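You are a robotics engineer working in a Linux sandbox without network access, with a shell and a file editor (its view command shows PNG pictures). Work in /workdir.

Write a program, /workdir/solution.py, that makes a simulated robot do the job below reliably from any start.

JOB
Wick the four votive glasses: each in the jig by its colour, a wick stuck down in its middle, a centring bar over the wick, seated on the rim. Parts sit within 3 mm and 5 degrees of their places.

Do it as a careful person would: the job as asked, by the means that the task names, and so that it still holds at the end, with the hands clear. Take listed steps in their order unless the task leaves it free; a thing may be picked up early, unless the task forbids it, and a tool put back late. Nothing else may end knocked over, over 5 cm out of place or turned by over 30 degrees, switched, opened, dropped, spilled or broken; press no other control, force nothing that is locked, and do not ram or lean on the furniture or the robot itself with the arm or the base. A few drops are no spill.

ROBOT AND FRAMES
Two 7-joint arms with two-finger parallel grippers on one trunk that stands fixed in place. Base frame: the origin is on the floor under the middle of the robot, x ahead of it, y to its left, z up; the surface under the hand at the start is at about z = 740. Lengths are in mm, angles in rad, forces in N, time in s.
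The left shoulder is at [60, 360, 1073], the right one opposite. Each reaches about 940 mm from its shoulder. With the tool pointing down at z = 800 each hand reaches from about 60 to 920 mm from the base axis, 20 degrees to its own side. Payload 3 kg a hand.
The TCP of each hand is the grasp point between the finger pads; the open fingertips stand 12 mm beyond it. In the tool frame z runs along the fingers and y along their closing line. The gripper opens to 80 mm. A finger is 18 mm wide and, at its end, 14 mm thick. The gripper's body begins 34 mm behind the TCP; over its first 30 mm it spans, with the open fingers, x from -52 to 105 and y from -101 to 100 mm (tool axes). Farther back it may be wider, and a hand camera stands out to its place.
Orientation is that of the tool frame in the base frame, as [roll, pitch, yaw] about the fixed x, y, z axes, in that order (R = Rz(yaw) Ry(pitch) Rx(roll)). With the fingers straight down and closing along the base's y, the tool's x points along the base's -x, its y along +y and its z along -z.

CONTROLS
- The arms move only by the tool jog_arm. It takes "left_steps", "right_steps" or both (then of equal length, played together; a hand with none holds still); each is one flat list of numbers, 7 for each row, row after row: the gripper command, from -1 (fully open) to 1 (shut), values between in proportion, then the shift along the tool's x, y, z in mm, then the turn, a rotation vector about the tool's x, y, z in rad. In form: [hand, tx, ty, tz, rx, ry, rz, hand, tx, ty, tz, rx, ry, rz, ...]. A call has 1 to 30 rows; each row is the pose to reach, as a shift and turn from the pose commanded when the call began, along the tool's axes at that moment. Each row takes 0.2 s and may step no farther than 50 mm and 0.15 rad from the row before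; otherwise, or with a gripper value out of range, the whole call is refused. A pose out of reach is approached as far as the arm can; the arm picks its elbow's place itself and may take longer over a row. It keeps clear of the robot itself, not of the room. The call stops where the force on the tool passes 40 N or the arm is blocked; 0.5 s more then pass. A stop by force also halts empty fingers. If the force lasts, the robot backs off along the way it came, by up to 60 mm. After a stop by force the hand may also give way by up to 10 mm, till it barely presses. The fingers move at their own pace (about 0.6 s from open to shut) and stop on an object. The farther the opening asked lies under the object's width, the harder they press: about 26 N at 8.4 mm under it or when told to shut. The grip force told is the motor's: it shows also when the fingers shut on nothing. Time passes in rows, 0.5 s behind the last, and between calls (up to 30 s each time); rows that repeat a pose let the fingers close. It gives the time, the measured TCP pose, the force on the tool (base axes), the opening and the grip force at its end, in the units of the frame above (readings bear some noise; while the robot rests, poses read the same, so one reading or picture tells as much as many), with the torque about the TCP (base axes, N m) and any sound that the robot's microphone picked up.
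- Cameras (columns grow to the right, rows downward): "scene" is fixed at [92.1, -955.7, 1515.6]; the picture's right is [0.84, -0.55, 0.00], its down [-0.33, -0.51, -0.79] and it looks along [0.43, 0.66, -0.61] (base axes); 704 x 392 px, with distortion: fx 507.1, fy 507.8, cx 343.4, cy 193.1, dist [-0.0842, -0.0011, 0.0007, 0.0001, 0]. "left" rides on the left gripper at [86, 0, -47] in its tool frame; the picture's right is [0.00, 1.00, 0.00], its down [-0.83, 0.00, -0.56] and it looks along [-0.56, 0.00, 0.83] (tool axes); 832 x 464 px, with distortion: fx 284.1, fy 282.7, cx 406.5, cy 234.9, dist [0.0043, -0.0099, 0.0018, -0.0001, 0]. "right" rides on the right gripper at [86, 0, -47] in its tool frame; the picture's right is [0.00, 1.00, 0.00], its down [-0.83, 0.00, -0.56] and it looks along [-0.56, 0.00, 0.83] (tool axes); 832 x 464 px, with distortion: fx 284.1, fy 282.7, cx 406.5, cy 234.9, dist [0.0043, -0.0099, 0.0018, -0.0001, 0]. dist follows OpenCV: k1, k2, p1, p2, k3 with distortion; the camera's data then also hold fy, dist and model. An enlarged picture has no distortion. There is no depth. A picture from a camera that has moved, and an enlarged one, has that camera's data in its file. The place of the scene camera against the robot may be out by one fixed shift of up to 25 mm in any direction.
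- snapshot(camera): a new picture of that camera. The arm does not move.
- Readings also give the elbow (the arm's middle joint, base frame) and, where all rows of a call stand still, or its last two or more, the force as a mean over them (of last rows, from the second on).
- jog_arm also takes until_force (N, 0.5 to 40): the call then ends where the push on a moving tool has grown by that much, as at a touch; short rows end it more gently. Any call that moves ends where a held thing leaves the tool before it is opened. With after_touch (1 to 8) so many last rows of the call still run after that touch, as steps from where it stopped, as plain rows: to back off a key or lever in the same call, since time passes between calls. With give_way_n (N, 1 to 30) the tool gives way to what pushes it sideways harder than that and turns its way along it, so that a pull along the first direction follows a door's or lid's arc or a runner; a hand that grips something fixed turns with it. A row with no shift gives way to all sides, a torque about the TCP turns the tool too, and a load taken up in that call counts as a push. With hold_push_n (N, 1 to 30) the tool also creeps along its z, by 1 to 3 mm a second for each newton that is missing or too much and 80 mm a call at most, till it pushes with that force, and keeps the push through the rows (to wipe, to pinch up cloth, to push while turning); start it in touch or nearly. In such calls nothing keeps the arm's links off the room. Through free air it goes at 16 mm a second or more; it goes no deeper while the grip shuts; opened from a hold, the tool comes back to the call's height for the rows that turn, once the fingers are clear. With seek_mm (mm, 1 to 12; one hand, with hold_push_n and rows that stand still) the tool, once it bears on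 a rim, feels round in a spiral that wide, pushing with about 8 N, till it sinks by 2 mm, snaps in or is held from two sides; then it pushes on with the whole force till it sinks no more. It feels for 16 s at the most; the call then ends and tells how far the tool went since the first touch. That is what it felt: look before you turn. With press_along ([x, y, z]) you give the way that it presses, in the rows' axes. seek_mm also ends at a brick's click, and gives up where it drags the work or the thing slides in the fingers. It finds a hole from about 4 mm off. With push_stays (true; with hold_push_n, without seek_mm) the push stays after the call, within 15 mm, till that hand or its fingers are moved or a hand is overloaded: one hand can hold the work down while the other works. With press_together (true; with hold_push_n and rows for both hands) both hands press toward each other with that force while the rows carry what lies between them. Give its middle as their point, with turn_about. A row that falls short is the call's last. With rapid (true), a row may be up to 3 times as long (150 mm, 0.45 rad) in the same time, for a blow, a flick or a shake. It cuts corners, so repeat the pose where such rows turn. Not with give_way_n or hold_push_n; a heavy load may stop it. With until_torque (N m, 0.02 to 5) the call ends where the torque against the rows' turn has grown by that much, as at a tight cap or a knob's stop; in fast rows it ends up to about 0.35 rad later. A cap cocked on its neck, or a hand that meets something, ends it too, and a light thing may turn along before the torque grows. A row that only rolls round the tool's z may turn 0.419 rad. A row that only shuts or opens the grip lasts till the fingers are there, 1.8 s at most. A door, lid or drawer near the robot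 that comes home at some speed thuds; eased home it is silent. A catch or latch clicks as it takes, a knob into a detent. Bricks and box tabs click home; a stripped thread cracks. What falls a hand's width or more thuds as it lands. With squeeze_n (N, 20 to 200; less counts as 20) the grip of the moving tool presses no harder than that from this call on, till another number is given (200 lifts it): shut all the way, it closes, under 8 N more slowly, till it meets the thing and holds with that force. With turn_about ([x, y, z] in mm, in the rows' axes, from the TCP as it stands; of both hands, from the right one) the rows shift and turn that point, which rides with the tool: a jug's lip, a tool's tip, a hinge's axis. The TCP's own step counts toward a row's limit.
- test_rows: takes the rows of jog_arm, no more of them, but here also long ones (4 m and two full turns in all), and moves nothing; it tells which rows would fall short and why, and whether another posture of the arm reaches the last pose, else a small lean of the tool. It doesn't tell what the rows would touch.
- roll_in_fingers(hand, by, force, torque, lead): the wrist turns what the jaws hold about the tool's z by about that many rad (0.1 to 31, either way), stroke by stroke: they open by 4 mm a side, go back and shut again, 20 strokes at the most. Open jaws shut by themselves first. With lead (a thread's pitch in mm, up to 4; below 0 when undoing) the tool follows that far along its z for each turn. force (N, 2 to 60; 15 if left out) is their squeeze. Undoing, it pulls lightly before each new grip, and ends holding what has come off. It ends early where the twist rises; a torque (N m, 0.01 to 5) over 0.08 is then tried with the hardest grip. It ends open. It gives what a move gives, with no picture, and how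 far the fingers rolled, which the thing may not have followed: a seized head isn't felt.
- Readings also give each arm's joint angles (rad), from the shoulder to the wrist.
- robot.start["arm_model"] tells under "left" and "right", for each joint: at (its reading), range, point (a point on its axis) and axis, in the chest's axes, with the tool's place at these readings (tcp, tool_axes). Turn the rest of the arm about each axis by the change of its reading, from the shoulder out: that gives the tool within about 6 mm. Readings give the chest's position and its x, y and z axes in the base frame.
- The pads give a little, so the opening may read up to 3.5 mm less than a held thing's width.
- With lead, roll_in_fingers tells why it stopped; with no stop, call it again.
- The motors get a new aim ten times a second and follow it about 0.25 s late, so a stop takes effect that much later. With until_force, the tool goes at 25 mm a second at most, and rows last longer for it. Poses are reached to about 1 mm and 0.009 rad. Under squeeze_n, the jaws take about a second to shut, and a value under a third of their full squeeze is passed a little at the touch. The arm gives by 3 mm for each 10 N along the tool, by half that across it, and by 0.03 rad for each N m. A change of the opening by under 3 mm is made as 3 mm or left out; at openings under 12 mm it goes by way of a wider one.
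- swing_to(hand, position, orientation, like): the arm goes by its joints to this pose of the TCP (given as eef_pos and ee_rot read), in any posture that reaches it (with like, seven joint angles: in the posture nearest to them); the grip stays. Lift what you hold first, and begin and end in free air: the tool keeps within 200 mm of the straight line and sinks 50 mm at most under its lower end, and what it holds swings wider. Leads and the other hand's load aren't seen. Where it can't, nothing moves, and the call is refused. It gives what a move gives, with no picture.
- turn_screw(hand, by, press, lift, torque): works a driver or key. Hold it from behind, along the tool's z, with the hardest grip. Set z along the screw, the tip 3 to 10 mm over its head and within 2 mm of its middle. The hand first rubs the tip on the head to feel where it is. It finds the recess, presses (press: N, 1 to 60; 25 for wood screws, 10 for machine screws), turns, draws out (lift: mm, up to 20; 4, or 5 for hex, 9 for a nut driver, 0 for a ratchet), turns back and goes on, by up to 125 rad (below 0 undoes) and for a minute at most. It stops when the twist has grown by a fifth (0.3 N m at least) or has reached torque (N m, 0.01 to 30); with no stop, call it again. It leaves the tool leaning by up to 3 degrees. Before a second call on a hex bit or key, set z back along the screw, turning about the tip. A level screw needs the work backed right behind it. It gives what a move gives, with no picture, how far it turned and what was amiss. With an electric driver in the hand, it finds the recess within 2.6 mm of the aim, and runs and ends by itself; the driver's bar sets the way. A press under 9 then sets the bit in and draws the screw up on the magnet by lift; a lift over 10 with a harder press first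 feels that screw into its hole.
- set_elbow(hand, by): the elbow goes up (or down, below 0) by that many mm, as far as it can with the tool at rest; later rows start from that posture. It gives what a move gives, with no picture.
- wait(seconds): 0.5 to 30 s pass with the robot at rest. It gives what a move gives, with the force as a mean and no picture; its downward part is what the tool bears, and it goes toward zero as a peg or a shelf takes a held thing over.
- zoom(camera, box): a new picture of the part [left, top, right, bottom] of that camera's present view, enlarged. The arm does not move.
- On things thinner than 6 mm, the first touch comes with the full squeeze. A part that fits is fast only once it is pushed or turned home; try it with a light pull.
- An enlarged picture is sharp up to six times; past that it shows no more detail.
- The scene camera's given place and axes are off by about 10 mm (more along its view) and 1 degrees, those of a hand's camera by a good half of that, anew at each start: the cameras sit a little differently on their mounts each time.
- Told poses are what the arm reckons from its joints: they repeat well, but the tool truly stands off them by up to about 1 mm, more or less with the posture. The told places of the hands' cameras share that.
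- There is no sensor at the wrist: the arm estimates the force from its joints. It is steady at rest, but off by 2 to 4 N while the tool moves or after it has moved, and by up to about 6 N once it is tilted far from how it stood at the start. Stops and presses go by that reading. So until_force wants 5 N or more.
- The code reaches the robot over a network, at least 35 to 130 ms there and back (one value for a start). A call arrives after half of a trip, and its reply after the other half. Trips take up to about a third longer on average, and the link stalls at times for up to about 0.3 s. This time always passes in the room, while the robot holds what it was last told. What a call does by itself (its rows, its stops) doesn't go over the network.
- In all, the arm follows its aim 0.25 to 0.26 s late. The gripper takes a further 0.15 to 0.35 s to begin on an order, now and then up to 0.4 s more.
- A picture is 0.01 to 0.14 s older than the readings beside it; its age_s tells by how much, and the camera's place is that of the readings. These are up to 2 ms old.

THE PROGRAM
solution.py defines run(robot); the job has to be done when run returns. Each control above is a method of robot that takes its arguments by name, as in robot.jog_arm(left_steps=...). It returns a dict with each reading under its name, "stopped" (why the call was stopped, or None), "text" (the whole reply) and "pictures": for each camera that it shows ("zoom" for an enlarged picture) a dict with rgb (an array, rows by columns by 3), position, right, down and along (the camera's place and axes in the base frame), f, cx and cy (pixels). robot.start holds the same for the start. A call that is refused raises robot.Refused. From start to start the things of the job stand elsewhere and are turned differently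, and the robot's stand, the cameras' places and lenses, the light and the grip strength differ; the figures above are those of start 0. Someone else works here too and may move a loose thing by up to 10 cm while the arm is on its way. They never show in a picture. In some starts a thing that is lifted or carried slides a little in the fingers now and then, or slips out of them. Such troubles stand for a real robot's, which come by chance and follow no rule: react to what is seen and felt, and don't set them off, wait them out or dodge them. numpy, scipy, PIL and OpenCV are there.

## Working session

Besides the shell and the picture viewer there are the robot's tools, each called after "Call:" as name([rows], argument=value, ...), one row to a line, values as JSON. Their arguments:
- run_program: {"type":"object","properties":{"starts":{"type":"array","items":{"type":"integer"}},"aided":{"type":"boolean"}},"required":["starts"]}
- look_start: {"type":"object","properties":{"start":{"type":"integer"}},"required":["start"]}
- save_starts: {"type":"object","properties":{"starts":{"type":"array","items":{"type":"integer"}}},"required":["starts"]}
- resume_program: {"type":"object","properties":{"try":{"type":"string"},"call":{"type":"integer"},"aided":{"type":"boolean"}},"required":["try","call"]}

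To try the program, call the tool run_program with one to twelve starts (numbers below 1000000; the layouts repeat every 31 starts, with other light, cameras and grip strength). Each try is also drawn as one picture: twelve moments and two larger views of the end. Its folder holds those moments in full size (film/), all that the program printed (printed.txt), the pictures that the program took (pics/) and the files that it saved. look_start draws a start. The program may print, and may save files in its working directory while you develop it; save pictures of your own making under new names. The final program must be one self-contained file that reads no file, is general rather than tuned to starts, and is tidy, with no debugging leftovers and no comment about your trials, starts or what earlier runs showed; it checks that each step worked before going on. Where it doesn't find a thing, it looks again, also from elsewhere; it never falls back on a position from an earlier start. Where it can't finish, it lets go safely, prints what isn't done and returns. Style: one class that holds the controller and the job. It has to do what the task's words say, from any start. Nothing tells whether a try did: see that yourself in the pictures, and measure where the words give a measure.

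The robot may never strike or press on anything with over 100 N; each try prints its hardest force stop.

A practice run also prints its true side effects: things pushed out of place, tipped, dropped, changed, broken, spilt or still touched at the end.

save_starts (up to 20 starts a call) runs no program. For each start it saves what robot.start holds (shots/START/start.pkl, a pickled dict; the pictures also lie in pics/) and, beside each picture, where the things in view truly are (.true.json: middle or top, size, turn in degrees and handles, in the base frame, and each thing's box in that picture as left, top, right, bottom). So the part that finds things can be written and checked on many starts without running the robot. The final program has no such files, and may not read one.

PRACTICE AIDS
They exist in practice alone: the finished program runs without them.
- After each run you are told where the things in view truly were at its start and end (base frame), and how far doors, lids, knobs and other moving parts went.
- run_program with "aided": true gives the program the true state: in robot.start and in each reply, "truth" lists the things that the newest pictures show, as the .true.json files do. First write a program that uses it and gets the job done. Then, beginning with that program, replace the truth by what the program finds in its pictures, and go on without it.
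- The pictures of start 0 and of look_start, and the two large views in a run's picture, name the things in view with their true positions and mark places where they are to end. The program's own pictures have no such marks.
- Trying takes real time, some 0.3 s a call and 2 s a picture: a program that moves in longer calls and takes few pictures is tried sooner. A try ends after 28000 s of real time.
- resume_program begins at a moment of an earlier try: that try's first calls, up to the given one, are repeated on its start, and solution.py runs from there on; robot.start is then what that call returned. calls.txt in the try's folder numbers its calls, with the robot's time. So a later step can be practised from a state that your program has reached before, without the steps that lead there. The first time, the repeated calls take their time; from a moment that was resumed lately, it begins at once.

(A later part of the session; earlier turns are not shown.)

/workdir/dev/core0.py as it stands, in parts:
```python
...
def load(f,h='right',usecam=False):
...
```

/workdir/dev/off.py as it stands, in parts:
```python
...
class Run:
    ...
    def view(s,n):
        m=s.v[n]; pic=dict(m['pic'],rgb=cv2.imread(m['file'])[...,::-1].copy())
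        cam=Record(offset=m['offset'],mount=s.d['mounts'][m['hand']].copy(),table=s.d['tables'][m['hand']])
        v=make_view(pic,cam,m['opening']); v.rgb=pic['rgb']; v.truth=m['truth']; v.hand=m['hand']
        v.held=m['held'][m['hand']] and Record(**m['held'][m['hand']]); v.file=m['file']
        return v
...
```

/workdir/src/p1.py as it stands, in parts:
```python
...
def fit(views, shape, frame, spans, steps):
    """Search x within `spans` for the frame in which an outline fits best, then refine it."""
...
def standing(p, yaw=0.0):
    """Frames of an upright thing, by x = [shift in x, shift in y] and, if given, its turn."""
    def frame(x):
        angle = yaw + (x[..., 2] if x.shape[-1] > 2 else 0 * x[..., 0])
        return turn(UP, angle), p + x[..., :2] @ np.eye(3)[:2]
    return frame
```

Call:
run_program(starts=[6,26], aided=true)

```text
start 6: the program ran to its end; ended at 337 s after 198 calls; force stops 0; side effects: none; picture: runs/017_start6/film.png
truly, at the start (base frame, mm): green votive glass middle [675.0, 212.0, 771.0], turned 166.0 degrees; votive wick middle [472.0, -434.0, 790.0], turned -122.0 degrees; centring bar middle [479.0, -721.0, 748.0], turned -158.0 degrees; pink votive glass middle [579.0, 72.0, 771.0], turned 21.0 degrees; votive wick middle [518.0, -463.0, 790.0], turned -122.0 degrees; centring bar middle [612.0, -688.0, 748.0], turned -114.0 degrees; blue votive glass middle [539.0, 173.0, 771.0], turned 49.0 degrees; votive wick middle [564.0, -491.0, 790.0], turned -122.0 degrees; centring bar middle [682.0, -627.0, 748.0], turned 99.0 degrees; yellow votive glass middle [605.0, -16.0, 771.0], turned -179.0 degrees; votive wick middle [610.0, -520.0, 790.0], turned -122.0 degrees; centring bar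 middle [869.0, -598.0, 748.0], turned -111.0 degrees; leaflet middle [857.0, -187.0, 873.0], turned -81.0 degrees; release board middle [540.0, -477.0, 742.0], turned -122.0 degrees
truly, at the end (base frame, mm): green votive glass middle [621.0, -127.0, 779.0], turned 135.0 degrees; votive wick middle [621.0, -127.0, 800.0], turned -91.0 degrees; centring bar middle [479.0, -721.0, 748.0], turned -158.0 degrees; pink votive glass middle [621.0, -211.0, 779.0], turned -8.0 degrees; votive wick middle [621.0, -210.0, 800.0], turned -101.0 degrees; centring bar middle [612.0, -688.0, 748.0], turned -114.0 degrees; blue votive glass middle [621.0, -296.0, 779.0], turned -23.0 degrees; votive wick middle [620.0, -296.0, 800.0], turned -98.0 degrees; centring bar middle [620.0, -211.0, 814.0], turned 180.0 degrees; yellow votive glass middle [621.0, -379.0, 779.0], turned 151.0 degrees; votive wick middle [620.0, -378.0, 800.0], turned -98.0 degrees; centring bar middle [620.0, -126.0, 814.0], turned 0.0 degrees; leaflet middle [857.0, -187.0, 873.0], turned -81.0 degrees; release board middle [540.0, -477.0, 742.0], turned -122.0 degrees
Trying again: the right arm was stopped: stopped in row 8 (right hand): it sank and bears again, or is held from two sides; the commanded pose is now the measured one.
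Trying again: the right arm was stopped: stopped in row 8 (right hand): it sank and bears again, or is held from two sides; the commanded pose is now the measured one.
Trying again: the right arm was stopped: stopped in row 8 (right hand): it sank and bears again, or is held from two sides; the commanded pose is now the measured one.
Trying again: no bar was found within reach.
Trying again: no bar was found within reach.
Trying again: no bar was found within reach.
Trying again: no bar was found within reach.
Trying again: no bar was found within reach.
Giving up: no bar was found within reach.
Not done at the yellow pocket: bar on the rim.
Not done at the blue pocket: bar on the rim.

start 26: the program ran to its end; ended at 278 s after 155 calls; force stops 0; side effects: none; picture: runs/017_start26/film.png
truly, at the start (base frame, mm): green votive glass middle [720.0, 123.0, 771.0], turned 27.0 degrees; votive wick middle [600.0, -573.0, 790.0], turned -90.0 degrees; centring bar middle [447.0, -584.0, 748.0], turned -5.0 degrees; pink votive glass middle [431.0, -66.0, 771.0], turned -33.0 degrees; votive wick middle [654.0, -573.0, 790.0], turned -90.0 degrees; centring bar middle [632.0, -658.0, 748.0], turned -4.0 degrees; blue votive glass middle [550.0, -36.0, 771.0], turned -80.0 degrees; votive wick middle [708.0, -573.0, 790.0], turned -90.0 degrees; centring bar middle [731.0, -667.0, 748.0], turned -94.0 degrees; yellow votive glass middle [641.0, -4.0, 771.0], turned 3.0 degrees; votive wick middle [762.0, -573.0, 790.0], turned -90.0 degrees; centring bar middle [851.0, -753.0, 748.0], turned 51.0 degrees; leaflet middle [823.0, -307.0, 873.0], turned -91.0 degrees; release board middle [680.0, -573.0, 742.0], turned -90.0 degrees
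truly, at the end (base frame, mm): green votive glass middle [621.0, -177.0, 779.0], turned 7.0 degrees; votive wick middle [620.0, -177.0, 800.0], turned -50.0 degrees; centring bar middle [447.0, -584.0, 748.0], turned -5.0 degrees; pink votive glass middle [620.0, -261.0, 779.0], turned -59.0 degrees; votive wick middle [619.0, -261.0, 800.0], turned -59.0 degrees; centring bar middle [632.0, -658.0, 748.0], turned -4.0 degrees; blue votive glass middle [621.0, -345.0, 779.0], turned -99.0 degrees; votive wick middle [621.0, -346.0, 800.0], turned -70.0 degrees; centring bar middle [620.0, -177.0, 814.0], turned 0.0 degrees; yellow votive glass middle [621.0, -429.0, 779.0], turned -18.0 degrees; votive wick middle [620.0, -430.0, 800.0], turned -100.0 degrees; centring bar middle [851.0, -753.0, 748.0], turned 51.0 degrees; leaflet middle [823.0, -307.0, 873.0], turned -91.0 degrees; release board middle [680.0, -573.0, 742.0], turned -90.0 degrees
Trying again: the right arm was stopped: stopped in row 8 (right hand): it sank and bears again, or is held from two sides; the commanded pose is now the measured one.
Trying again: no bar was found within reach.
Trying again: no bar was found within reach.
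Trying again: no bar was found within reach.
Trying again: no bar was found within reach.
Trying again: no bar was found within reach.
Trying again: no bar was found within reach.
Trying again: no bar was found within reach.
Giving up: no bar was found within reach.
Not done at the yellow pocket: bar on the rim.
Not done at the blue pocket: bar on the rim.
Not done at the pink pocket: bar on the rim.
```

```bash
cd /workdir; grep -h "calib" runs/012_start26/log.txt runs/012_start6/log.txt runs/017_start6/log.txt | cut -c1-200; sed -n '1,45p' runs/017_start6/log.txt | sed 's/ q \[[^]]*\]//' | cut -c1-175; python3 - <<'EOF'
import pickle,glob,numpy as np
np.set_printoptions(precision=3,suppress=True,linewidth=200)
I=np.vstack([pickle.load(open(f,'rb'))['inno'][:-1] for f in glob.glob('/workdir/runs/017_start6/dbg.pkl')])
print(I[:22,:7])
EOF
```

```text
[5 5s] calib [4] [-0.14  0.11 -2.45] [ 0.57 -0.15 -0.11] jig [ 616.3  -302.97  740.  ] 0.10 sup 0.81
[11 14s] calib [3, 4, 3] [ 2.19  0.35 -3.52] [ 0.91 -0.31  0.01] jig [ 612.34 -303.65  740.  ] -0.07 sup 0.95
[20 31s] calib [4, 4, 4] [-3.72  2.61  1.12] [-0.49 -0.16  0.44] jig [ 612.21 -303.11  740.  ] -0.10 sup 0.93
[5 4s] calib [4] [-0.24 -0.19 12.67] [0.43 0.46 0.24] jig [ 605.67 -259.1   740.  ] 0.17 sup 0.84
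[11 14s] calib [3, 4, 3] [-6.78  6.61 12.65] [0.46 0.35 0.31] jig [ 612.04 -252.76  740.  ] -0.04 sup 0.93
[20 30s] calib [4, 3, 4] [ 0.71 -3.7   3.97] [-0.08  0.15  0.4 ] jig [ 612.99 -253.36  740.  ] -0.21 sup 0.90
[5 3.6s r9] calib [4] [-0.25 -0.18 12.45] [0.49 0.45 0.24] jig [ 605.29 -259.39  740.  ] 0.14 sup 0.84
[11 12.5s r25] calib [3, 4, 3] [-7.07  6.59 12.44] [0.56 0.32 0.4 ] jig [ 612.03 -252.84  740.  ] -0.13 sup 0.93
[20 28.1s r49] calib [4, 3, 4] [ 0.94 -4.54  4.16] [-0.1   0.41  0.04] jig [ 613.1  -252.99  740.  ] 0.24 sup 0.90
[3 2.0s r5]   jog left 6  [389.6, 370.4, 1060.3] F [1.1, -2.0, 0.0] w 79.9 0.2
[4 3.6s r7]   jog right 5  [449.2, -260.2, 1089.9] F [0.9, 1.2, -0.9] w 79.9 0.0
[5 3.6s r9] calib [4] [-0.25 -0.18 12.45] [0.49 0.45 0.24] jig [ 605.29 -259.39  740.  ] 0.14 sup 0.84
[6 7.0s r13]   jog right 9  [586.0, -263.2, 909.7] F [-0.5, -0.9, 0.3] w 79.9 0.1
[8 9.7s r18]   jog right 10  [556.2, -268.6, 880.0] F [0.4, -2.0, 0.3] w 79.9 0.0
[10 12.5s r22]   jog right 10  [585.9, -262.8, 910.5] F [-0.7, -0.4, -1.7] w 79.9 0.0
[11 12.5s r25] calib [3, 4, 3] [-7.07  6.59 12.44] [0.56 0.32 0.4 ] jig [ 612.03 -252.84  740.  ] -0.13 sup 0.93
[12 16.3s r29]   jog right 12  [389.7, -500.2, 1059.6] F [-0.3, 0.3, 0.5] w 79.9 0.0
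[13 18.5s r31]   jog left 8  [410.2, 89.6, 1079.7] F [-0.2, 0.0, 1.8] w 79.9 0.1
[15 22.6s r37]   jog left 17  [575.0, -212.1, 909.9] F [0.0, -0.4, -0.8] w 79.9 0.1
[17 25.4s r43]   jog left 10  [574.9, -212.5, 880.3] F [0.0, -1.0, 2.2] w 79.9 0.0
[19 28.1s r47]   jog left 10  [575.3, -211.7, 909.6] F [1.1, -0.6, 0.4] w 79.9 0.1
[20 28.1s r49] calib [4, 3, 4] [ 0.94 -4.54  4.16] [-0.1   0.41  0.04] jig [ 613.1  -252.99  740.  ] 0.24 sup 0.90
[20 28.1s r49] > survey
[21 31.2s r51]   jog left 10  [409.6, 90.3, 1079.7] F [0.6, -0.8, 0.2] w 79.9 0.1
[23 33.3s r55]   jog left 6  [610.3, 110.4, 1039.6] F [0.6, -1.1, 1.3] w 79.9 0.0
[24 33.3s r60] found bar[ 685.21 -626.41  740.  ]0.39 bar[ 870.78 -596.36  740.  ]0.25 bar[ 561.51 -359.26  740.  ]0.24 bar[ 560.38 -339.88  740.  ]0.23 pinkglass[579.39  71.1
[24 33.3s r60] > seat_glass [yellow blue pink green]
[24 33.3s r61] > pick right pinkglass[579.39  71.18 740.  ]
[25 39.9s r67]   jog left 9  [389.6, 369.2, 1060.6] F [0.5, -2.9, 1.9] w 79.9 0.0
[26 44.1s r73]   jog right 17  [579.3, 71.5, 835.6] F [-1.0, -1.7, 0.4] w 72.0 0.0
[27 44.1s r74]  fit sight glass x [-1.6   0.94] p [577.78  72.11 740.  ] tilt 0.0 yaw 0.0 sup 0.92 ERR [-1.22  0.11  0.  ] truetilt 0
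[28 47.5s r79]   jog right 5  [578.0, 72.2, 788.2] F [-0.4, -1.7, 0.2] w 53.3 32.8
[28 47.5s r79] picked [577.89  72.16 788.1    1.05  -0.     0.  ] held [ 0.09  0.   48.2 ] w 53.3
[29 50.8s r86]   jog right 13  [620.7, -211.2, 828.3] F [-1.6, -0.7, -2.2] w 53.3 33.5
[30 50.8s r88]  fit seat_glass jig x [-0.15  0.33] p [ 611.87 -252.52  740.  ] tilt 0.0 yaw -0.1 sup 0.89 
[30 50.8s r88]  fit sight_held glass x [ 0.51 -0.04 -0.    0.13] p [ 619.93 -211.46  780.21] tilt 0.2 yaw -59.7 sup 0.63 ERR [-1.05  0.66  0.21] truetilt 0
[31 52.0s r91]   jog right 2  [620.2, -210.3, 815.3] F [0.5, -1.2, -3.0] w 53.3 33.0
[32 53.8s r95]   jog right 9 {'until_force': 7.0} [620.3, -210.7, 803.0] F [-0.5, 0.5, -2.6] w 53.3 33.0 TOUCH
[33 56.4s r101]   jog right 8 {'hold_push_n': 10, 'seek_mm': 4} [619.1, -210.4, 796.1] F [-0.5, -1.8, 0.3] w 53.3 33.0 MSG the right tool went since the first touch: [-1.0, 0.
[33 56.4s r101] SETBACK seat_glass the right arm was stopped: stopped in row 8 (right hand): it sank and bears again, or is held from two sides; the commanded pose is now the 
[33 56.4s r101] > recover the right arm was stopped: stopped in row 8 (right hand): it sank and bears again, or is held from two sides; the commanded pose is now the measured 
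[34 57.6s r104]   jog right 3  [619.7, -210.9, 836.0] F [-0.3, 0.5, -3.8] w 53.3 32.1
[34 57.6s r104] > set_aside right
[35 59.4s r108]   jog right 6  [482.5, -212.0, 813.1] F [1.3, -0.9, -0.5] w 53.3 32.8
[36 62.0s r114]   jog right 11 {'until_force': 7.0} [482.4, -211.9, 788.2] F [0.5, -1.0, 1.9] w 53.3 32.6 TOUCH
[36 62.0s r114] > let_go right 48
[37 63.9s r117]   jog right 4  [482.2, -212.0, 835.9] F [0.5, -1.2, -1.0] w 66.5 0.0
[37 63.9s r117] > survey
[37 63.9s r117] found bar[ 685.21 -626.41  740.  ]0.39 bar[ 870.78 -596.36  740.  ]0.25 bar[ 561.51 -359.26  740.  ]0.24 bar[ 560.38 -339.88  740.  ]0.23 blueglass[538.67 172.
[37 63.9s r117] > seat_glass [yellow blue pink green]
[37 63.9s r118] > pick right pinkglass[ 482.08 -212.1   740.  ]
[38 66.7s r121]   jog right 2  [482.1, -211.8, 836.0] F [0.3, -1.0, -0.7] w 72.5 0.0
[39 66.7s r123]  fit sight glass x [-0.1   0.56] p [ 481.98 -211.54  740.  ] tilt 0.0 yaw 0.0 sup 0.96 ERR [-1.02  0.46  0.  ] truetilt 0
[40 69.9s r127]   jog right 5  [481.2, -211.9, 788.1] F [0.7, -0.4, -0.4] w 53.5 32.7
[[ 3.    -0.4    0.4    0.3   -0.002 -0.002  0.001]
 [ 4.    -0.8   -0.2   -0.1    0.002  0.     0.001]
 [ 6.     0.376 -0.189 -0.3    0.002  0.003 -0.005]
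 [ 8.     0.08  -0.156  0.    -0.    -0.002 -0.001]
 [10.     0.276  0.211  0.5    0.001  0.003 -0.001]
 [12.    -0.3   -0.2   -0.4    0.     0.002 -0.002]
 [13.     0.2   -0.4   -0.3    0.002  0.     0.001]
 [15.    -0.251 -0.097 -0.1    0.     0.005 -0.006]
 [17.    -0.351 -0.497  0.3    0.004 -0.003  0.   ]
 [19.     0.049  0.303 -0.4   -0.002  0.     0.001]
 [21.    -0.4    0.3   -0.3   -0.004 -0.002 -0.001]
 [23.     0.3    0.4   -0.4   -0.002  0.    -0.001]
 [25.    -0.4   -0.8    0.6   -0.004 -0.002 -0.001]
 [26.    -0.087  0.321 -0.4    0.     0.    -0.002]
 [28.     0.217  0.086  0.2   -0.002  0.001 -0.002]
 [29.     0.486 -0.391  0.1   -0.003  0.002  0.005]
 [31.    -0.37   0.034  0.138  0.002 -0.002  0.004]
 [32.    -0.085 -0.383 13.769  0.004 -0.003  0.001]
 [33.    -1.2    0.3   -6.9   -0.001 -0.002 -0.004]
 [34.     0.6   -0.5   -0.1   -0.001 -0.002 -0.005]
 [35.    -0.087  0.543 -0.062  0.002 -0.005 -0.006]
 [36.    -0.143  0.371  8.069  0.002 -0.004 -0.004]]
```

```bash
cd /workdir; cat > dev/timing.py <<'EOF'
import sys,re
for d in sys.argv[1:]:
    P=[]
    for l in open(d+'/log.txt'):
        m=re.match(r'\[(\d+) ([\d.]+)s r(\d+)\] (?:> )?(seat_glass|stand_wick|stick_wick|lay_bar|recover|inspect|END)',l)
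        if m: P.append((int(m[1]),float(m[2]),int(m[3]),m[4]))
    print(d,' '.join(f"{a[3][:5]}#{a[0]}:{b[1]-a[1]:.0f}s×{(b[2]-a[2])/(b[1]-a[1]):.0f}" for a,b in zip(P,P[1:]) if b[1]>a[1]),'real',P[-1][2])
EOF
python3 dev/timing.py runs/017*; grep -A75 -m1 "stick_wick \[" runs/017_start26/log.txt | sed 's/ q \[[^]]*\]//; s/jog right//; s/ tilt 0.0 yaw 0.0//' | grep -v '> let_go\|> pick' | cut -c1-150 | sed -n '1,12p;28,62p'
```

```text
runs/017_start26 seat_#31:36s×2 seat_#41:16s×2 recov#49:8s×2 seat_#53:13s×2 seat_#62:17s×2 seat_#71:18s×2 stand#81:22s×2 stand#92:17s×2 stand#102:16s×14 stand#112:15s×66 stick#122:9s×79 stick#127:7s×69 stick#132:7s×54 stick#137:7s×29 lay_b#142:24s×17 real 3810
runs/017_start6 seat_#24:23s×2 recov#33:8s×2 seat_#37:14s×2 recov#45:8s×2 seat_#49:13s×2 seat_#58:16s×2 recov#66:7s×2 seat_#70:13s×2 seat_#79:18s×2 seat_#89:13s×2 seat_#95:20s×2 stand#107:16s×3 stand#117:16s×18 stand#127:16s×25 stand#137:30s×59 stick#153:10s×55 stick#159:7s×41 stick#164:6s×34 stick#169:6s×37 lay_b#174:20s×34 lay_b#185:23s×41 real 5783
[122 223.5s r1626] > stick_wick [yellow blue pink green]
[123 227.1s r1912]    7  [619.5, -177.1, 875.0] F [-0.4, 0.0, -1.3] w 23.8 0.0
[124 229.3s r2094]    5  [619.9, -177.1, 831.1] F [-0.1, -0.1, -0.7] w 1.6 22.8
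[125 230.3s r2158]    2 {'hold_push_n': 1.5} [620.1, -177.1, 831.1] F [-1.1, -0.2, 3.6] w 1.6 22.7
[126 232.5s r2307]    4  [619.4, -177.3, 876.8] F [0.2, 0.7, -2.1] w 14.8 0.1
[127 232.5s r2334]  fit sight_rim rim x [0.53 0.2 ] p [ 620.69 -176.67  748.  ] sup 0.89 ERR [-0.31  0.33  0.  ] truetilt 0
[127 232.5s r2334]  fit stick_wick wick x [-0.12  0.4 ] p [ 620.57 -176.27  754.  ] sup 0.93 ERR [0.57 0.73 0.  ] truetilt 0
[127 232.5s r2334] > stick_wick [yellow blue pink]
[128 234.1s r2427]    3  [618.6, -262.1, 873.9] F [0.5, 0.7, -1.7] w 23.8 0.1
[129 236.5s r2594]    5  [618.5, -261.1, 831.1] F [-0.6, 0.5, -0.6] w 1.6 23.0
[130 237.5s r2661]    2 {'hold_push_n': 1.5} [618.6, -261.1, 830.9] F [-0.5, 0.1, 1.5] w 1.6 23.3
[131 239.1s r2757]    4  [618.2, -261.6, 876.6] F [0.4, -0.1, -2.8] w 14.8 0.1
[142 253.7s r3387]  fit stick_wick wick x [-0.66 -0.48] p [ 620.42 -429.58  754.  ] sup 0.85 ERR [0.42 0.42 0.  ] truetilt 0
[142 253.7s r3387] > lay_bar [yellow blue pink green]
[143 257.3s r3425]    6  [667.1, -531.1, 871.5] F [-0.5, 1.5, -1.5] w 33.9 0.1
[144 259.1s r3445]    6  [715.5, -630.4, 871.9] F [-0.4, 0.1, 0.0] w 33.9 0.0
[145 260.9s r3488]    6  [731.5, -665.1, 795.3] F [-0.7, 0.5, -1.0] w 33.9 0.0
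[146 260.9s r3492]  fit sight bar x [-0.21 -3.07 -0.02] p [ 731.02 -667.94  740.  ] tilt 0.0 yaw -94.3 sup 0.97 ERR [ 0.02 -0.94  0.  ] truetilt 0 dya
[147 263.6s r3550]    5  [730.7, -668.3, 757.4] F [-0.7, 0.0, -0.7] w 17.6 22.8
[147 263.6s r3550] picked [ 730.86 -668.12  757.6    -1.65    0.     -0.  ] held [ 0.45  0.   17.4 ] w 17.6
[148 266.4s r3622]    7  [722.4, -631.3, 881.8] F [0.2, 0.5, -0.8] w 17.6 23.0
[149 268.4s r3668]    7  [663.6, -365.7, 877.7] F [0.4, 0.3, -0.4] w 17.6 22.9
[150 270.6s r3693]    7  [621.3, -176.7, 879.9] F [0.3, -0.4, -0.8] w 17.6 22.8
[151 270.6s r3698]  fit sight_held bar x [0.64 0.04 0.01 0.12] p [ 620.43 -176.87  862.53] tilt 0.5 yaw -0.3 sup 0.91 ERR [ 0.5  -0.89  0.53] truetilt
[152 272.8s r3720]    7 {'until_force': 7.0} [621.6, -176.7, 845.7] F [0.2, -0.1, -0.2] w 17.6 22.9
[153 274.8s r3748]    7 {'hold_push_n': 11.0} [621.6, -177.4, 823.5] F [-5.4, -1.1, 12.1] w 17.6 23.0
[154 278.2s r3796]    4  [621.6, -177.2, 871.4] F [-1.1, 1.9, -1.2] w 29.6 0.1
[155 278.2s r3799]  fit sight_rim rim x [ 0.61 -0.16] p [ 621.3  -176.83  748.  ] sup 0.66 ERR [0.3  0.17 0.  ] truetilt 0
[155 278.2s r3799]  fit sight bar x [ 0.8   0.01 -0.01] p [ 621.41 -177.25  806.  ] tilt 0.0 yaw -0.6 sup 0.78 ERR [ 1.41 -0.25  0.  ] truetilt 0 dyaw
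[155 278.2s r3799] > lay_bar [yellow blue pink]
[155 278.2s r3801] SETBACK lay_bar no bar was found within reach
[155 278.2s r3801] > recover no bar was found within reach
[155 278.2s r3801] > survey
[155 278.2s r3801] found bar[ 560.03 -313.19  740.  ]0.47 bar[ 558.48 -355.6   740.  ]0.24 bar[ 559.09 -392.64  740.  ]0.24
[155 278.2s r3801] > lay_bar [yellow blue pink]
[155 278.2s r3802] SETBACK lay_bar no bar was found within reach
[155 278.2s r3802] > recover no bar was found within reach
[155 278.2s r3802] > survey
[155 278.2s r3802] found bar[ 560.03 -313.19  740.  ]0.47 bar[ 558.48 -355.6   740.  ]0.24 bar[ 559.09 -392.64  740.  ]0.24
[155 278.2s r3802] > lay_bar [yellow blue pink]
[155 278.2s r3803] SETBACK lay_bar no bar was found within reach
[155 278.2s r3803] > recover no bar was found within reach
[155 278.2s r3803] > survey
[155 278.2s r3803] found bar[ 560.03 -313.19  740.  ]0.47 bar[ 558.48 -355.6   740.  ]0.24 bar[ 559.09 -392.64  740.  ]0.24
[155 278.2s r3803] > lay_bar [yellow blue pink]
[155 278.2s r3804] SETBACK lay_bar no bar was found within reach
[155 278.2s r3804] > recover no bar was found within reach
```

```bash
cd /workdir; python3 - <<'EOF'
import re,glob
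for f in sorted(glob.glob('runs/017*/log.txt')):
    L=open(f).read().split('\n'); o=[];p=[]
    t=lambda l: float(re.match(r'\[\d+ ([\d.]+)s',l)[1])
    for a,b in zip(L,L[1:]):
        if '> let_go' in a: o.append('%s:%.1f'%(a.split()[-1],t(b)-t(a)))
    print(*o)
EOF
grep -h "stand_wick tab\|stick_wick wick" runs/017_start6/log.txt | sed 's/ tilt 0.0 yaw 0.0//' | cut -c1-150
cat > dev/t1.py <<'EOF'
from off import *
import cProfile
for s in (6,26):
  r=Run(17,s)
  for l in open(r.dir+'/log.txt'):
    if 'stick_wick wick' in l:
        n=int(l[1:].split()[0]); p=np.array(l.split(' p [')[1].split(']')[0].split(),float)
        t=time.process_time(); v=r.view(n); t1=time.process_time(); o=[]
        for d in ((9,0),(-9,0),(0,9),(5,-8)):
            e=fit([v],wick_end_outline,standing(p+(*d,0)),(14,14),(.5,.5)); o.append('%.1f/%.2f'%(np.linalg.norm(e.p-p),e.support))
        print(n,*o,'view %.2f fit %.2f'%(t1-t,(time.process_time()-t1)/4))
EOF
python3 dev/t1.py
```

```text
55:2.4 48:1.8 55:1.9 55:2.0 55:1.6 45:1.8 45:1.6 45:1.9 45:1.9 48:2.2 48:1.6 48:1.8 48:2.2 54:3.4
48:1.9 48:1.8 55:1.8 48:1.6 55:1.8 55:1.6 48:1.8 55:1.6 45:1.8 45:1.8 45:1.6 45:1.6 48:1.8 48:1.8 48:2.3 48:1.6 48:1.7 54:2.7 54:2.2
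[117 201.9s r402]  fit stand_wick tab x [-0.04 -0.14] p [ 620.1  -126.55  754.  ] sup 0.97 ERR [-0.9   0.45  0.  ] truetilt 0
[127 218.0s r685]  fit stand_wick tab x [0.28 0.64] p [ 620.06 -209.4   754.  ] sup 0.99 ERR [-0.94  0.6   0.  ] truetilt 0
[137 233.5s r1074]  fit stand_wick tab x [-0.31 -0.35] p [ 619.79 -295.    754.  ] sup 0.98 ERR [-0.21  1.    0.  ] truetilt 0
[147 248.6s r1838]  fit stand_wick tab x [ 0.05 -0.04] p [ 620.08 -377.96  754.  ] sup 0.98 ERR [-0.92  1.04  0.  ] truetilt 0
[159 274.4s r3434]  fit stick_wick wick x [-0.19  0.49] p [ 619.66 -125.8   754.  ] sup 0.90 ERR [-1.34  1.2   0.  ] truetilt 0
[164 281.8s r3740]  fit stick_wick wick x [0.47 0.62] p [ 620.09 -209.23  754.  ] sup 0.90 ERR [-0.91  0.77  0.  ] truetilt 0
[169 288.3s r3962]  fit stick_wick wick x [-0.38  0.16] p [ 619.72 -294.83  754.  ] sup 0.93 ERR [-0.28  1.17  0.  ] truetilt 0
[174 294.8s r4201]  fit stick_wick wick x [-0.14  0.78] p [ 619.71 -377.39  754.  ] sup 0.91 ERR [-0.29  0.61  0.  ] truetilt 0
159 0.0/0.90 0.0/0.90 0.0/0.90 0.0/0.90 view 0.07 fit 0.03
164 0.0/0.90 0.0/0.90 0.0/0.90 0.0/0.90 view 0.06 fit 0.03
169 0.0/0.93 0.0/0.93 0.0/0.93 0.0/0.93 view 0.05 fit 0.02
174 0.0/0.91 0.0/0.91 0.0/0.91 0.0/0.91 view 0.05 fit 0.03
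127 0.0/0.93 0.0/0.93 0.0/0.93 0.0/0.93 view 0.05 fit 0.03
132 0.0/0.90 0.0/0.90 0.0/0.90 0.0/0.90 view 0.05 fit 0.03
137 0.0/0.91 0.0/0.92 0.0/0.91 0.0/0.92 view 0.05 fit 0.03
142 0.0/0.85 0.0/0.84 0.0/0.85 0.0/0.85 view 0.05 fit 0.03
```

```bash
cd /workdir; ls; cat build.sh; wc -l src/*; cat src/p1*
```

```text
build.sh
dev
pics
runs
shots
solution.py
src
start0
#!/bin/bash
cd /workdir; cat src/p1.py src/p2.py src/p3.py src/p4.py > solution.py
[ "$1" = final ] || cat src/dbg.py >> solution.py
python3 -c "import solution"
   87 src/dbg.py
  372 src/p1.py
  149 src/p2.py
  125 src/p3.py
  710 src/p4.py
 1443 total
"""Wick four votive glasses: glasses into the jig, then the wicks, then the centring bars.

Lengths are in mm and angles in rad. A hand's pose is [x, y, z, yaw, lean, tilt]: with the
angles at zero the fingers point down and close along the base's y; lean turns them about
their closing line, away from the hand camera, and tilt takes that line out of level. A thing
has a frame (R, p) in the middle of its underside, with z up when it stands.
"""
import itertools
from types import SimpleNamespace as Record

import cv2
import numpy as np
from scipy.optimize import least_squares, linear_sum_assignment
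from scipy.spatial.transform import Rotation

HANDS = ("left", "right")
UP = np.array([0.0, 0.0, 1.0])
TABLE_Z = 740.0
WORK_CENTRE, WORK_HALF = (650.0, -230.0), (370.0, 690.0)

JIG_HALF, JIG_HEIGHT = (49.0, 168.0), 22.0
POCKET_X, POCKET_YS, POCKET_FLOOR = 8.0, (-126.0, -42.0, 42.0, 126.0), 8.0
DOT_X, DOT_RADIUS = -36.0, 8.4
GLASS_RADIUS, GLASS_BORE, GLASS_HEIGHT, GLASS_FLOOR, GLASS_HEEL = 27.0, 24.0, 62.0, 6.0, 3.0
WICK_RADIUS, WICK_HEIGHT, TAB_RADIUS, TAB_HEIGHT = 1.3, 92.0, 10.0, 1.5
BAR_HALF, BAR_HEIGHT, BAR_BOSS, SLOT_HALF = (36.0, 9.0), 16.0, 4.0, (6.0, 2.5)
BOARD_HEIGHT = 4.0
LEAFLET_HALF, LEAFLET_LENGTH, LEAFLET_LEAN, LEAFLET_DEPTH = 210.0, 302.0, 0.51, 195.0

# Tints: log(red / green) and log(blue / green), less those of the table.
TINTS = {"yellow": (0.24, -0.51), "blue": (-0.13, 0.29),
         "pink": (0.36, 0.11), "green": (-0.22, -0.15)}

CAMERA_AT = np.array([86.0, 0.0, -47.5])
CAMERA_AXES = np.array([[0.0, 1.0, 0.0], [-0.8268, 0.0, -0.5625], [-0.5625, 0.0, 0.8268]]).T
FULL_OPENING = 80.0
PAD_AT = np.array([0.0, 0.0, 3.0])

STAGES = ("glass in the jig", "wick in the glass", "wick stuck down", "bar on the rim")
WICK_PRESS, BAR_PRESS = 13.0, 11.0

HOME = {"left": (390, 370, 1060, 0, 0, 0), "right": (390, -500, 1060, 0, 0, 0)}
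LOOKOUTS = {"left": [(410, 90, 1080, 0, 0, 0), (610, 110, 1040, 0, 0, 0)],
            "right": [(450, -260, 1090, 0, 0, 0), (620, -540, 1035, 0, -0.15, 0),
                      (440, -560, 1035, 0, -0.15, 0)]}


# ---------------------------------------------------------------- geometry

def unit(v):
    return v / (np.linalg.norm(v, axis=-1, keepdims=True) + 1e-9)


def wrap(angle, period=2 * np.pi):
    return (angle + period / 2) % period - period / 2


def turn(axis, angles):
    """Rotation matrices about one axis."""
    return Rotation.from_rotvec(np.multiply.outer(angles, axis)).as_matrix()


def heading(R):
    return np.arctan2(R[1, 0], R[0, 0])


def tool_axes(poses):
    """The tool's orientation for one pose or many."""
    angles = np.asarray(poses)[..., [3, 5, 4]] * (1, 1, -1)
    return Rotation.from_euler("ZXY", angles).as_matrix() * (-1, 1, -1)


def tool_angles(R):
    return Rotation.from_matrix(R * (-1, 1, -1)).as_euler("ZXY")[[0, 2, 1]] * (1, -1, 1)


def raised(pose, by):
    return pose + np.multiply.outer(by, [0, 0, 1, 0, 0, 0])


def grid(*axes):
    return np.stack(np.meshgrid(*axes, indexing="ij"), -1)


# ---------------------------------------------------------------- outlines
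# An outline lists a thing's visible edges as rows of [point, tangent] in its own frame,
# for a camera at `eye` in that frame.

def circle(x, y, z, radius, count):
    a = np.linspace(0, 2 * np.pi, count, endpoint=False)
    return np.c_[x + radius * np.cos(a), y + radius * np.sin(a), z + 0 * a,
                 -np.sin(a), np.cos(a), 0 * a]


def line(start, end, count):
    along = np.subtract(end, start)
    points = start + np.outer((np.arange(count) + 1) / (count + 1), along)
    return np.c_[points, np.tile(unit(along), (count, 1))]


def rectangle(half, z, counts):
    x, y = half
    return np.vstack([line((-x, k * y, z), (x, k * y, z), counts[0]) for k in (-1, 1)]
                     + [line((k * x, -y, z), (k * x, y, z), counts[1]) for k in (-1, 1)])


def flanks(eye, radius, low, high, count):
    """The two silhouette lines of an upright cylinder."""
    distance = np.hypot(eye[0], eye[1])
    if distance < radius + 15:
        return np.empty((0, 6))
    angles = np.arctan2(eye[1], eye[0]) + np.array([-1, 1]) * np.arccos(radius / distance)
    return np.vstack([line((x, y, low), (x, y, high), count)
                      for x, y in radius * np.c_[np.cos(angles), np.sin(angles)]])


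def rim_outline(eye):
    return np.vstack([circle(0, 0, GLASS_HEIGHT, r, 48) for r in (GLASS_RADIUS, GLASS_BORE)])


def glass_outline(eye):
    foot = circle(0, 0, GLASS_HEEL, GLASS_RADIUS, 48)
    foot = foot[((eye[:2] - foot[:, :2]) * foot[:, :2]).sum(1) > 0]
    return np.vstack([rim_outline(eye), foot, flanks(eye, GLASS_RADIUS, 0, GLASS_HEIGHT, 12)])


def tab_outline(eye):
    return circle(0, 0, TAB_HEIGHT, TAB_RADIUS, 40)


def wick_outline(eye):
    return np.vstack([tab_outline(eye), flanks(eye, WICK_RADIUS, 6, WICK_HEIGHT, 16)])


def pinched_wick_outline(eye):
    """A wick looks narrower between the fingers."""
    across = unit(np.cross(UP, eye))
    narrow = np.eye(3) - 0.12 * np.outer(across, across)
    return (wick_outline(eye).reshape(-1, 3) @ narrow).reshape(-1, 6)


def wick_end_outline(eye):
    return np.vstack([circle(0, 0, WICK_HEIGHT, WICK_RADIUS, 16),
                      flanks(eye, WICK_RADIUS, WICK_HEIGHT - 14, WICK_HEIGHT, 10)])


def bar_outline(eye):
    lower = rectangle(BAR_HALF, BAR_BOSS, (20, 6))
    outward = np.sign(lower[:, :2]) * np.abs(lower[:, [4, 3]])
    facing = (unit(eye - lower[:, :3])[:, :2] * outward).sum(1) > 0.1
    lower[np.abs(lower[:, 0]) < 19, 2] = 0
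    return np.vstack([rectangle(BAR_HALF, BAR_HEIGHT, (20, 8)), lower[facing],
                      rectangle(SLOT_HALF, BAR_HEIGHT, (8, 5))])


def jig_outline(eye):
    return np.vstack([rectangle(JIG_HALF, JIG_HEIGHT, (44, 16))]
                     + [circle(DOT_X, y, JIG_HEIGHT, DOT_RADIUS, 24) for y in POCKET_YS])


def leaflet_outline(eye):
    """The card's border and ruled panels; its frame is in the middle of its lower edge."""
    def at(y, t):
        return t * np.sin(LEAFLET_LEAN), y, 2 + t * np.cos(LEAFLET_LEAN)
    return np.vstack([line(at(-LEAFLET_HALF, t), at(LEAFLET_HALF, t), 20) for t in (0, 140)]
                     + [line(at(y, 0), at(y, 270), 10)
                        for y in (-LEAFLET_HALF, -67.3, 67.3, LEAFLET_HALF)])


# ---------------------------------------------------------------- camera
# A view is a picture with the tool's frame (R, p) and the record of its camera. The
# camera's `mount` is its shift and turn away from the nominal place on the hand.

def tool_frame_of(picture):
    axes = np.array([picture["right"], picture["down"], picture["along"]]).T
    R = Rotation.from_matrix(axes @ CAMERA_AXES.T).as_matrix()
    return R, np.asarray(picture["position"]) - R @ CAMERA_AT


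def make_view(picture, camera, opening):
    R, p = tool_frame_of(picture)
    image = cv2.GaussianBlur(np.asarray(picture["rgb"], np.float32), (0, 0), 0.8)
    view = Record(R=R, p=p + camera.offset, camera=camera, image=image, blurred={},
                  focal=np.array([picture["f"], picture.get("fy", picture["f"])]),
                  centre=np.array([picture["cx"], picture["cy"]]),
                  distortion=picture.get("dist", np.zeros(5)))
    log = np.log(image + 8)
    view.colour = np.dstack([log[..., 0] - log[..., 1], log[..., 2] - log[..., 1], log[..., 1]])

    # Edge directions as doubled angles, of a length that saturates for clear edges.
    gx, gy = (cv2.Sobel(image, cv2.CV_32F, *d, scale=1 / 8) for d in ((1, 0), (0, 1)))
    xx, yy, xy = (gx * gx).sum(2), (gy * gy).sum(2), (gx * gy).sum(2)
    grain = max(3.0, 5 * float(np.median((xx + yy)[::4, ::4])))
    view.edges = np.dstack([xx - yy, 2 * xy]) / (xx + yy + grain)[..., None]
    view.faint = np.sqrt(grain)

    view.clear = np.zeros(image.shape[:2], np.float32)
    view.clear[4:-4, 4:-4] = 1
    sections = [(13, -0.3, 15), (-7, -0.3, 15), (-24, 7, 25), (-36, 7, 25)]
    for side, part in itertools.product((-1, 1), zip(sections, sections[1:])):
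        corners = [(x, side * (opening / 2 + y), z)
                   for z, *ys in part for y in ys for x in (-10.5, 10.5)]
        pixels = project(view, view.p + np.array(corners) @ R.T)
        cv2.fillConvexPoly(view.clear, cv2.convexHull(pixels.astype(np.int32)), 0)
    view.edges *= view.clear[..., None]
    return view


def eye_of(view):
    return view.p + view.R @ (CAMERA_AT + view.camera.mount[:3])


def project(view, points):
    axes = view.R @ CAMERA_AXES @ Rotation.from_rotvec(view.camera.mount[3:]).as_matrix()
    q = (points - eye_of(view)) @ axes
    depth = np.maximum(q[..., 2], 1.0)
    x, y = np.clip(q[..., 0] / depth, -9, 9), np.clip(q[..., 1] / depth, -9, 9)
    if np.any(view.distortion):
        k1, k2, p1, p2, k3 = view.distortion
        r = np.minimum(x * x + y * y, 4.0)
        gain = 1 + r * (k1 + r * (k2 + r * k3))
        x, y = (x * gain + 2 * p1 * x * y + p2 * (r + 2 * x * x),
                y * gain + 2 * p2 * x * y + p1 * (r + 2 * y * y))
    return np.stack([x, y], -1) * view.focal + view.centre


def sample(layer, pixels):
    """A picture layer's values at a two-dimensional array of pixels; zero outside it."""
    return cv2.remap(layer, pixels.astype(np.float32), None, cv2.INTER_LINEAR)


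def level_grid(centre, half, step, z):
    xs, ys = (c + np.arange(-h, h + step / 2, step) for c, h in zip(centre, half))
    return grid(xs, ys, [z])[:, :, 0]


def colours_at(view, points):
    """Tints and log brightness against the table's, and whether the points are in sight."""
    pixels = project(view, points)
    seen = sample(view.clear, pixels)
    return (sample(view.colour, pixels) - view.camera.table) * seen[..., None], seen


def table_colour(view):
    pixels = project(view, level_grid(WORK_CENTRE, (200, 450), 5, TABLE_Z))
    return np.median(sample(view.colour, pixels)[sample(view.clear, pixels) > 0.9], axis=0)


def ramp(value, low, high):
    return np.clip((value - low) / (high - low), 0, 1).astype(np.float32)


def likeness(colours, tint):
    """From 0 to 1: how well colours match a tint, which glare may have paled."""
    length = np.linalg.norm(tint)
    along = colours[..., :2] @ np.array(tint) / length
    across = np.abs(colours[..., :2] @ np.array([-tint[1], tint[0]])) / length
    return (ramp(along, 0.2 * length, 0.5 * length)
            * ramp(np.arctan2(across, along), 0.55, 0.3))


def peaks(score, least, apart, most):
    """Indices of the highest peaks of a map, at least `apart` cells from each other."""
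    score, found = score.astype(np.float32), []
    while len(found) < most and score.max() > least:
        i, j = np.unravel_index(score.argmax(), score.shape)
        found.append((i, j))
        cv2.circle(score, (int(j), int(i)), int(apart), -1.0, -1)
    return found


def mean_over(layer, mask):
    return cv2.filter2D(layer, -1, (mask / mask.sum()).astype(np.float32),
                        borderType=cv2.BORDER_CONSTANT)


# ---------------------------------------------------------------- fitting outlines

def image_outline(view, outline, R, p):
    """Pixels and edge normals of an outline, for one frame or many."""
    R = np.swapaxes(R, -1, -2)
    points = outline[:, :3] @ R + p[..., None, :]
    pixels = project(view, points)
    along = unit(project(view, points + 0.2 * outline[:, 3:] @ R) - pixels)
    return pixels, along[..., ::-1] * (1, -1)


def agreement(view, outline, R, p, blur):
    """For many frames: how well each outline point lies along an edge, and if it is in sight."""
    blur = round(min(max(blur, 0.5), 8.0) * 2) / 2
    if blur not in view.blurred:
        view.blurred[blur] = cv2.GaussianBlur(view.edges, (0, 0), blur)
    pixels, n = image_outline(view, outline, R, p)
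    field = sample(view.blurred[blur], pixels)
    return (field[..., 0] * (n[..., 0] ** 2 - n[..., 1] ** 2)
            + field[..., 1] * 2 * n[..., 0] * n[..., 1]), sample(view.clear, pixels)


def nearest_edges(view, outline, R, p, reach):
    """The outline's points that have an edge within `reach` pixels, with edge and normal."""
    pixels, normals = image_outline(view, outline, R, p)
    steps = np.arange(-reach - 1, reach + 1.01, 0.5)
    across = pixels[:, None] + steps[:, None] * normals[:, None]
    along = (normals[:, ::-1] * (1, -1))[:, None]
    profile = sum(sample(view.image, across + k * along) for k in (-1.3, 0, 1.3)) / 3
    slope = np.linalg.norm(profile[:, 2:] - profile[:, :-2], axis=2)
    before, here, after = slope[:, :-2], slope[:, 1:-1], slope[:, 2:]
    strength = here * ((here > before) & (here >= after) & (here > view.faint))
    best = (np.sqrt(strength) * np.exp(-(steps[2:-2] / reach) ** 2)).argmax(1)
    at = np.arange(len(best)), best
    bend = np.minimum(before[at] - 2 * here[at] + after[at], -1e-6)
    shift = steps[2:-2][best] + 0.25 * (before[at] - after[at]) / bend
    good = (strength[at] > 0) & (sample(view.clear, across).min(1) > 0.9)
    return outline[good, :3], (pixels + shift[:, None] * normals)[good], normals[good]


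def scale_at(view, point):
    """Pixels to the mm at a point."""
    return view.focal[0] / np.linalg.norm(point - eye_of(view))


def outline_in(view, shape, R, p):
    return shape((eye_of(view) - p) @ R)


def refine(views, shape, frame, x, spread, reaches):
    """Least-squares fit of an outline to the edges near it; `frame` maps x to (R, p)."""
    for reach in reaches:
        R, p = frame(x)
        found = [nearest_edges(v, outline_in(v, shape, R, p), R, p, reach) for v in views]

        def misses(y):
            R, p = frame(y)
            return np.concatenate([((project(v, points @ R.T + p) - edges) * normals).sum(1)
                                   for v, (points, edges, normals) in zip(views, found)]
                                  + [y / spread])
        x = least_squares(misses, x, loss="cauchy", f_scale=reach / 4, x_scale=spread,
                          max_nfev=15).x
    return x


def support(views, shape, R, p):
    """From 0 to 1: how much of an outline the pictures bear out."""
    parts = [agreement(v, outline_in(v, shape, R, p), R[None], p[None], 0.5) for v in views]
    score, seen = (np.hstack(part) for part in zip(*parts))
    return score.sum() / max(seen.sum(), 0.5 * seen.size)


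def fit(views, shape, frame, spans, steps):
    """Search x within `spans` for the frame in which an outline fits best, then refine it."""
    trials = grid(*[np.arange(-round(s / d), round(s / d) + 1) * d
                    for s, d in zip(spans, steps)]).reshape(-1, len(spans))
    R, p = frame(np.zeros(len(spans)))
    score = -0.03 * ((trials / spans) ** 2).mean(1)
    for view in views:
        outline, blur = outline_in(view, shape, R, p), 0.5 * steps[0] * scale_at(view, p)
        for i in range(0, len(trials), 2000):
            chunk = slice(i, i + 2000)
            score[chunk] += agreement(view, outline, *frame(trials[chunk]), blur)[0].mean(1)
    reach = np.clip(1.2 * steps[0] * max(scale_at(v, p) for v in views), 2.5, 7)
    x = refine(views, shape, frame, trials[score.argmax()], np.array(spans, float),
               (reach, 2.5, 2))
    R, p = frame(x)
    return Record(R=R, p=p, x=x, support=support(views, shape, R, p))


def standing(p, yaw=0.0):
    """Frames of an upright thing, by x = [shift in x, shift in y] and, if given, its turn."""
    def frame(x):
        angle = yaw + (x[..., 2] if x.shape[-1] > 2 else 0 * x[..., 0])
        return turn(UP, angle), p + x[..., :2] @ np.eye(3)[:2]
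    return frame
```

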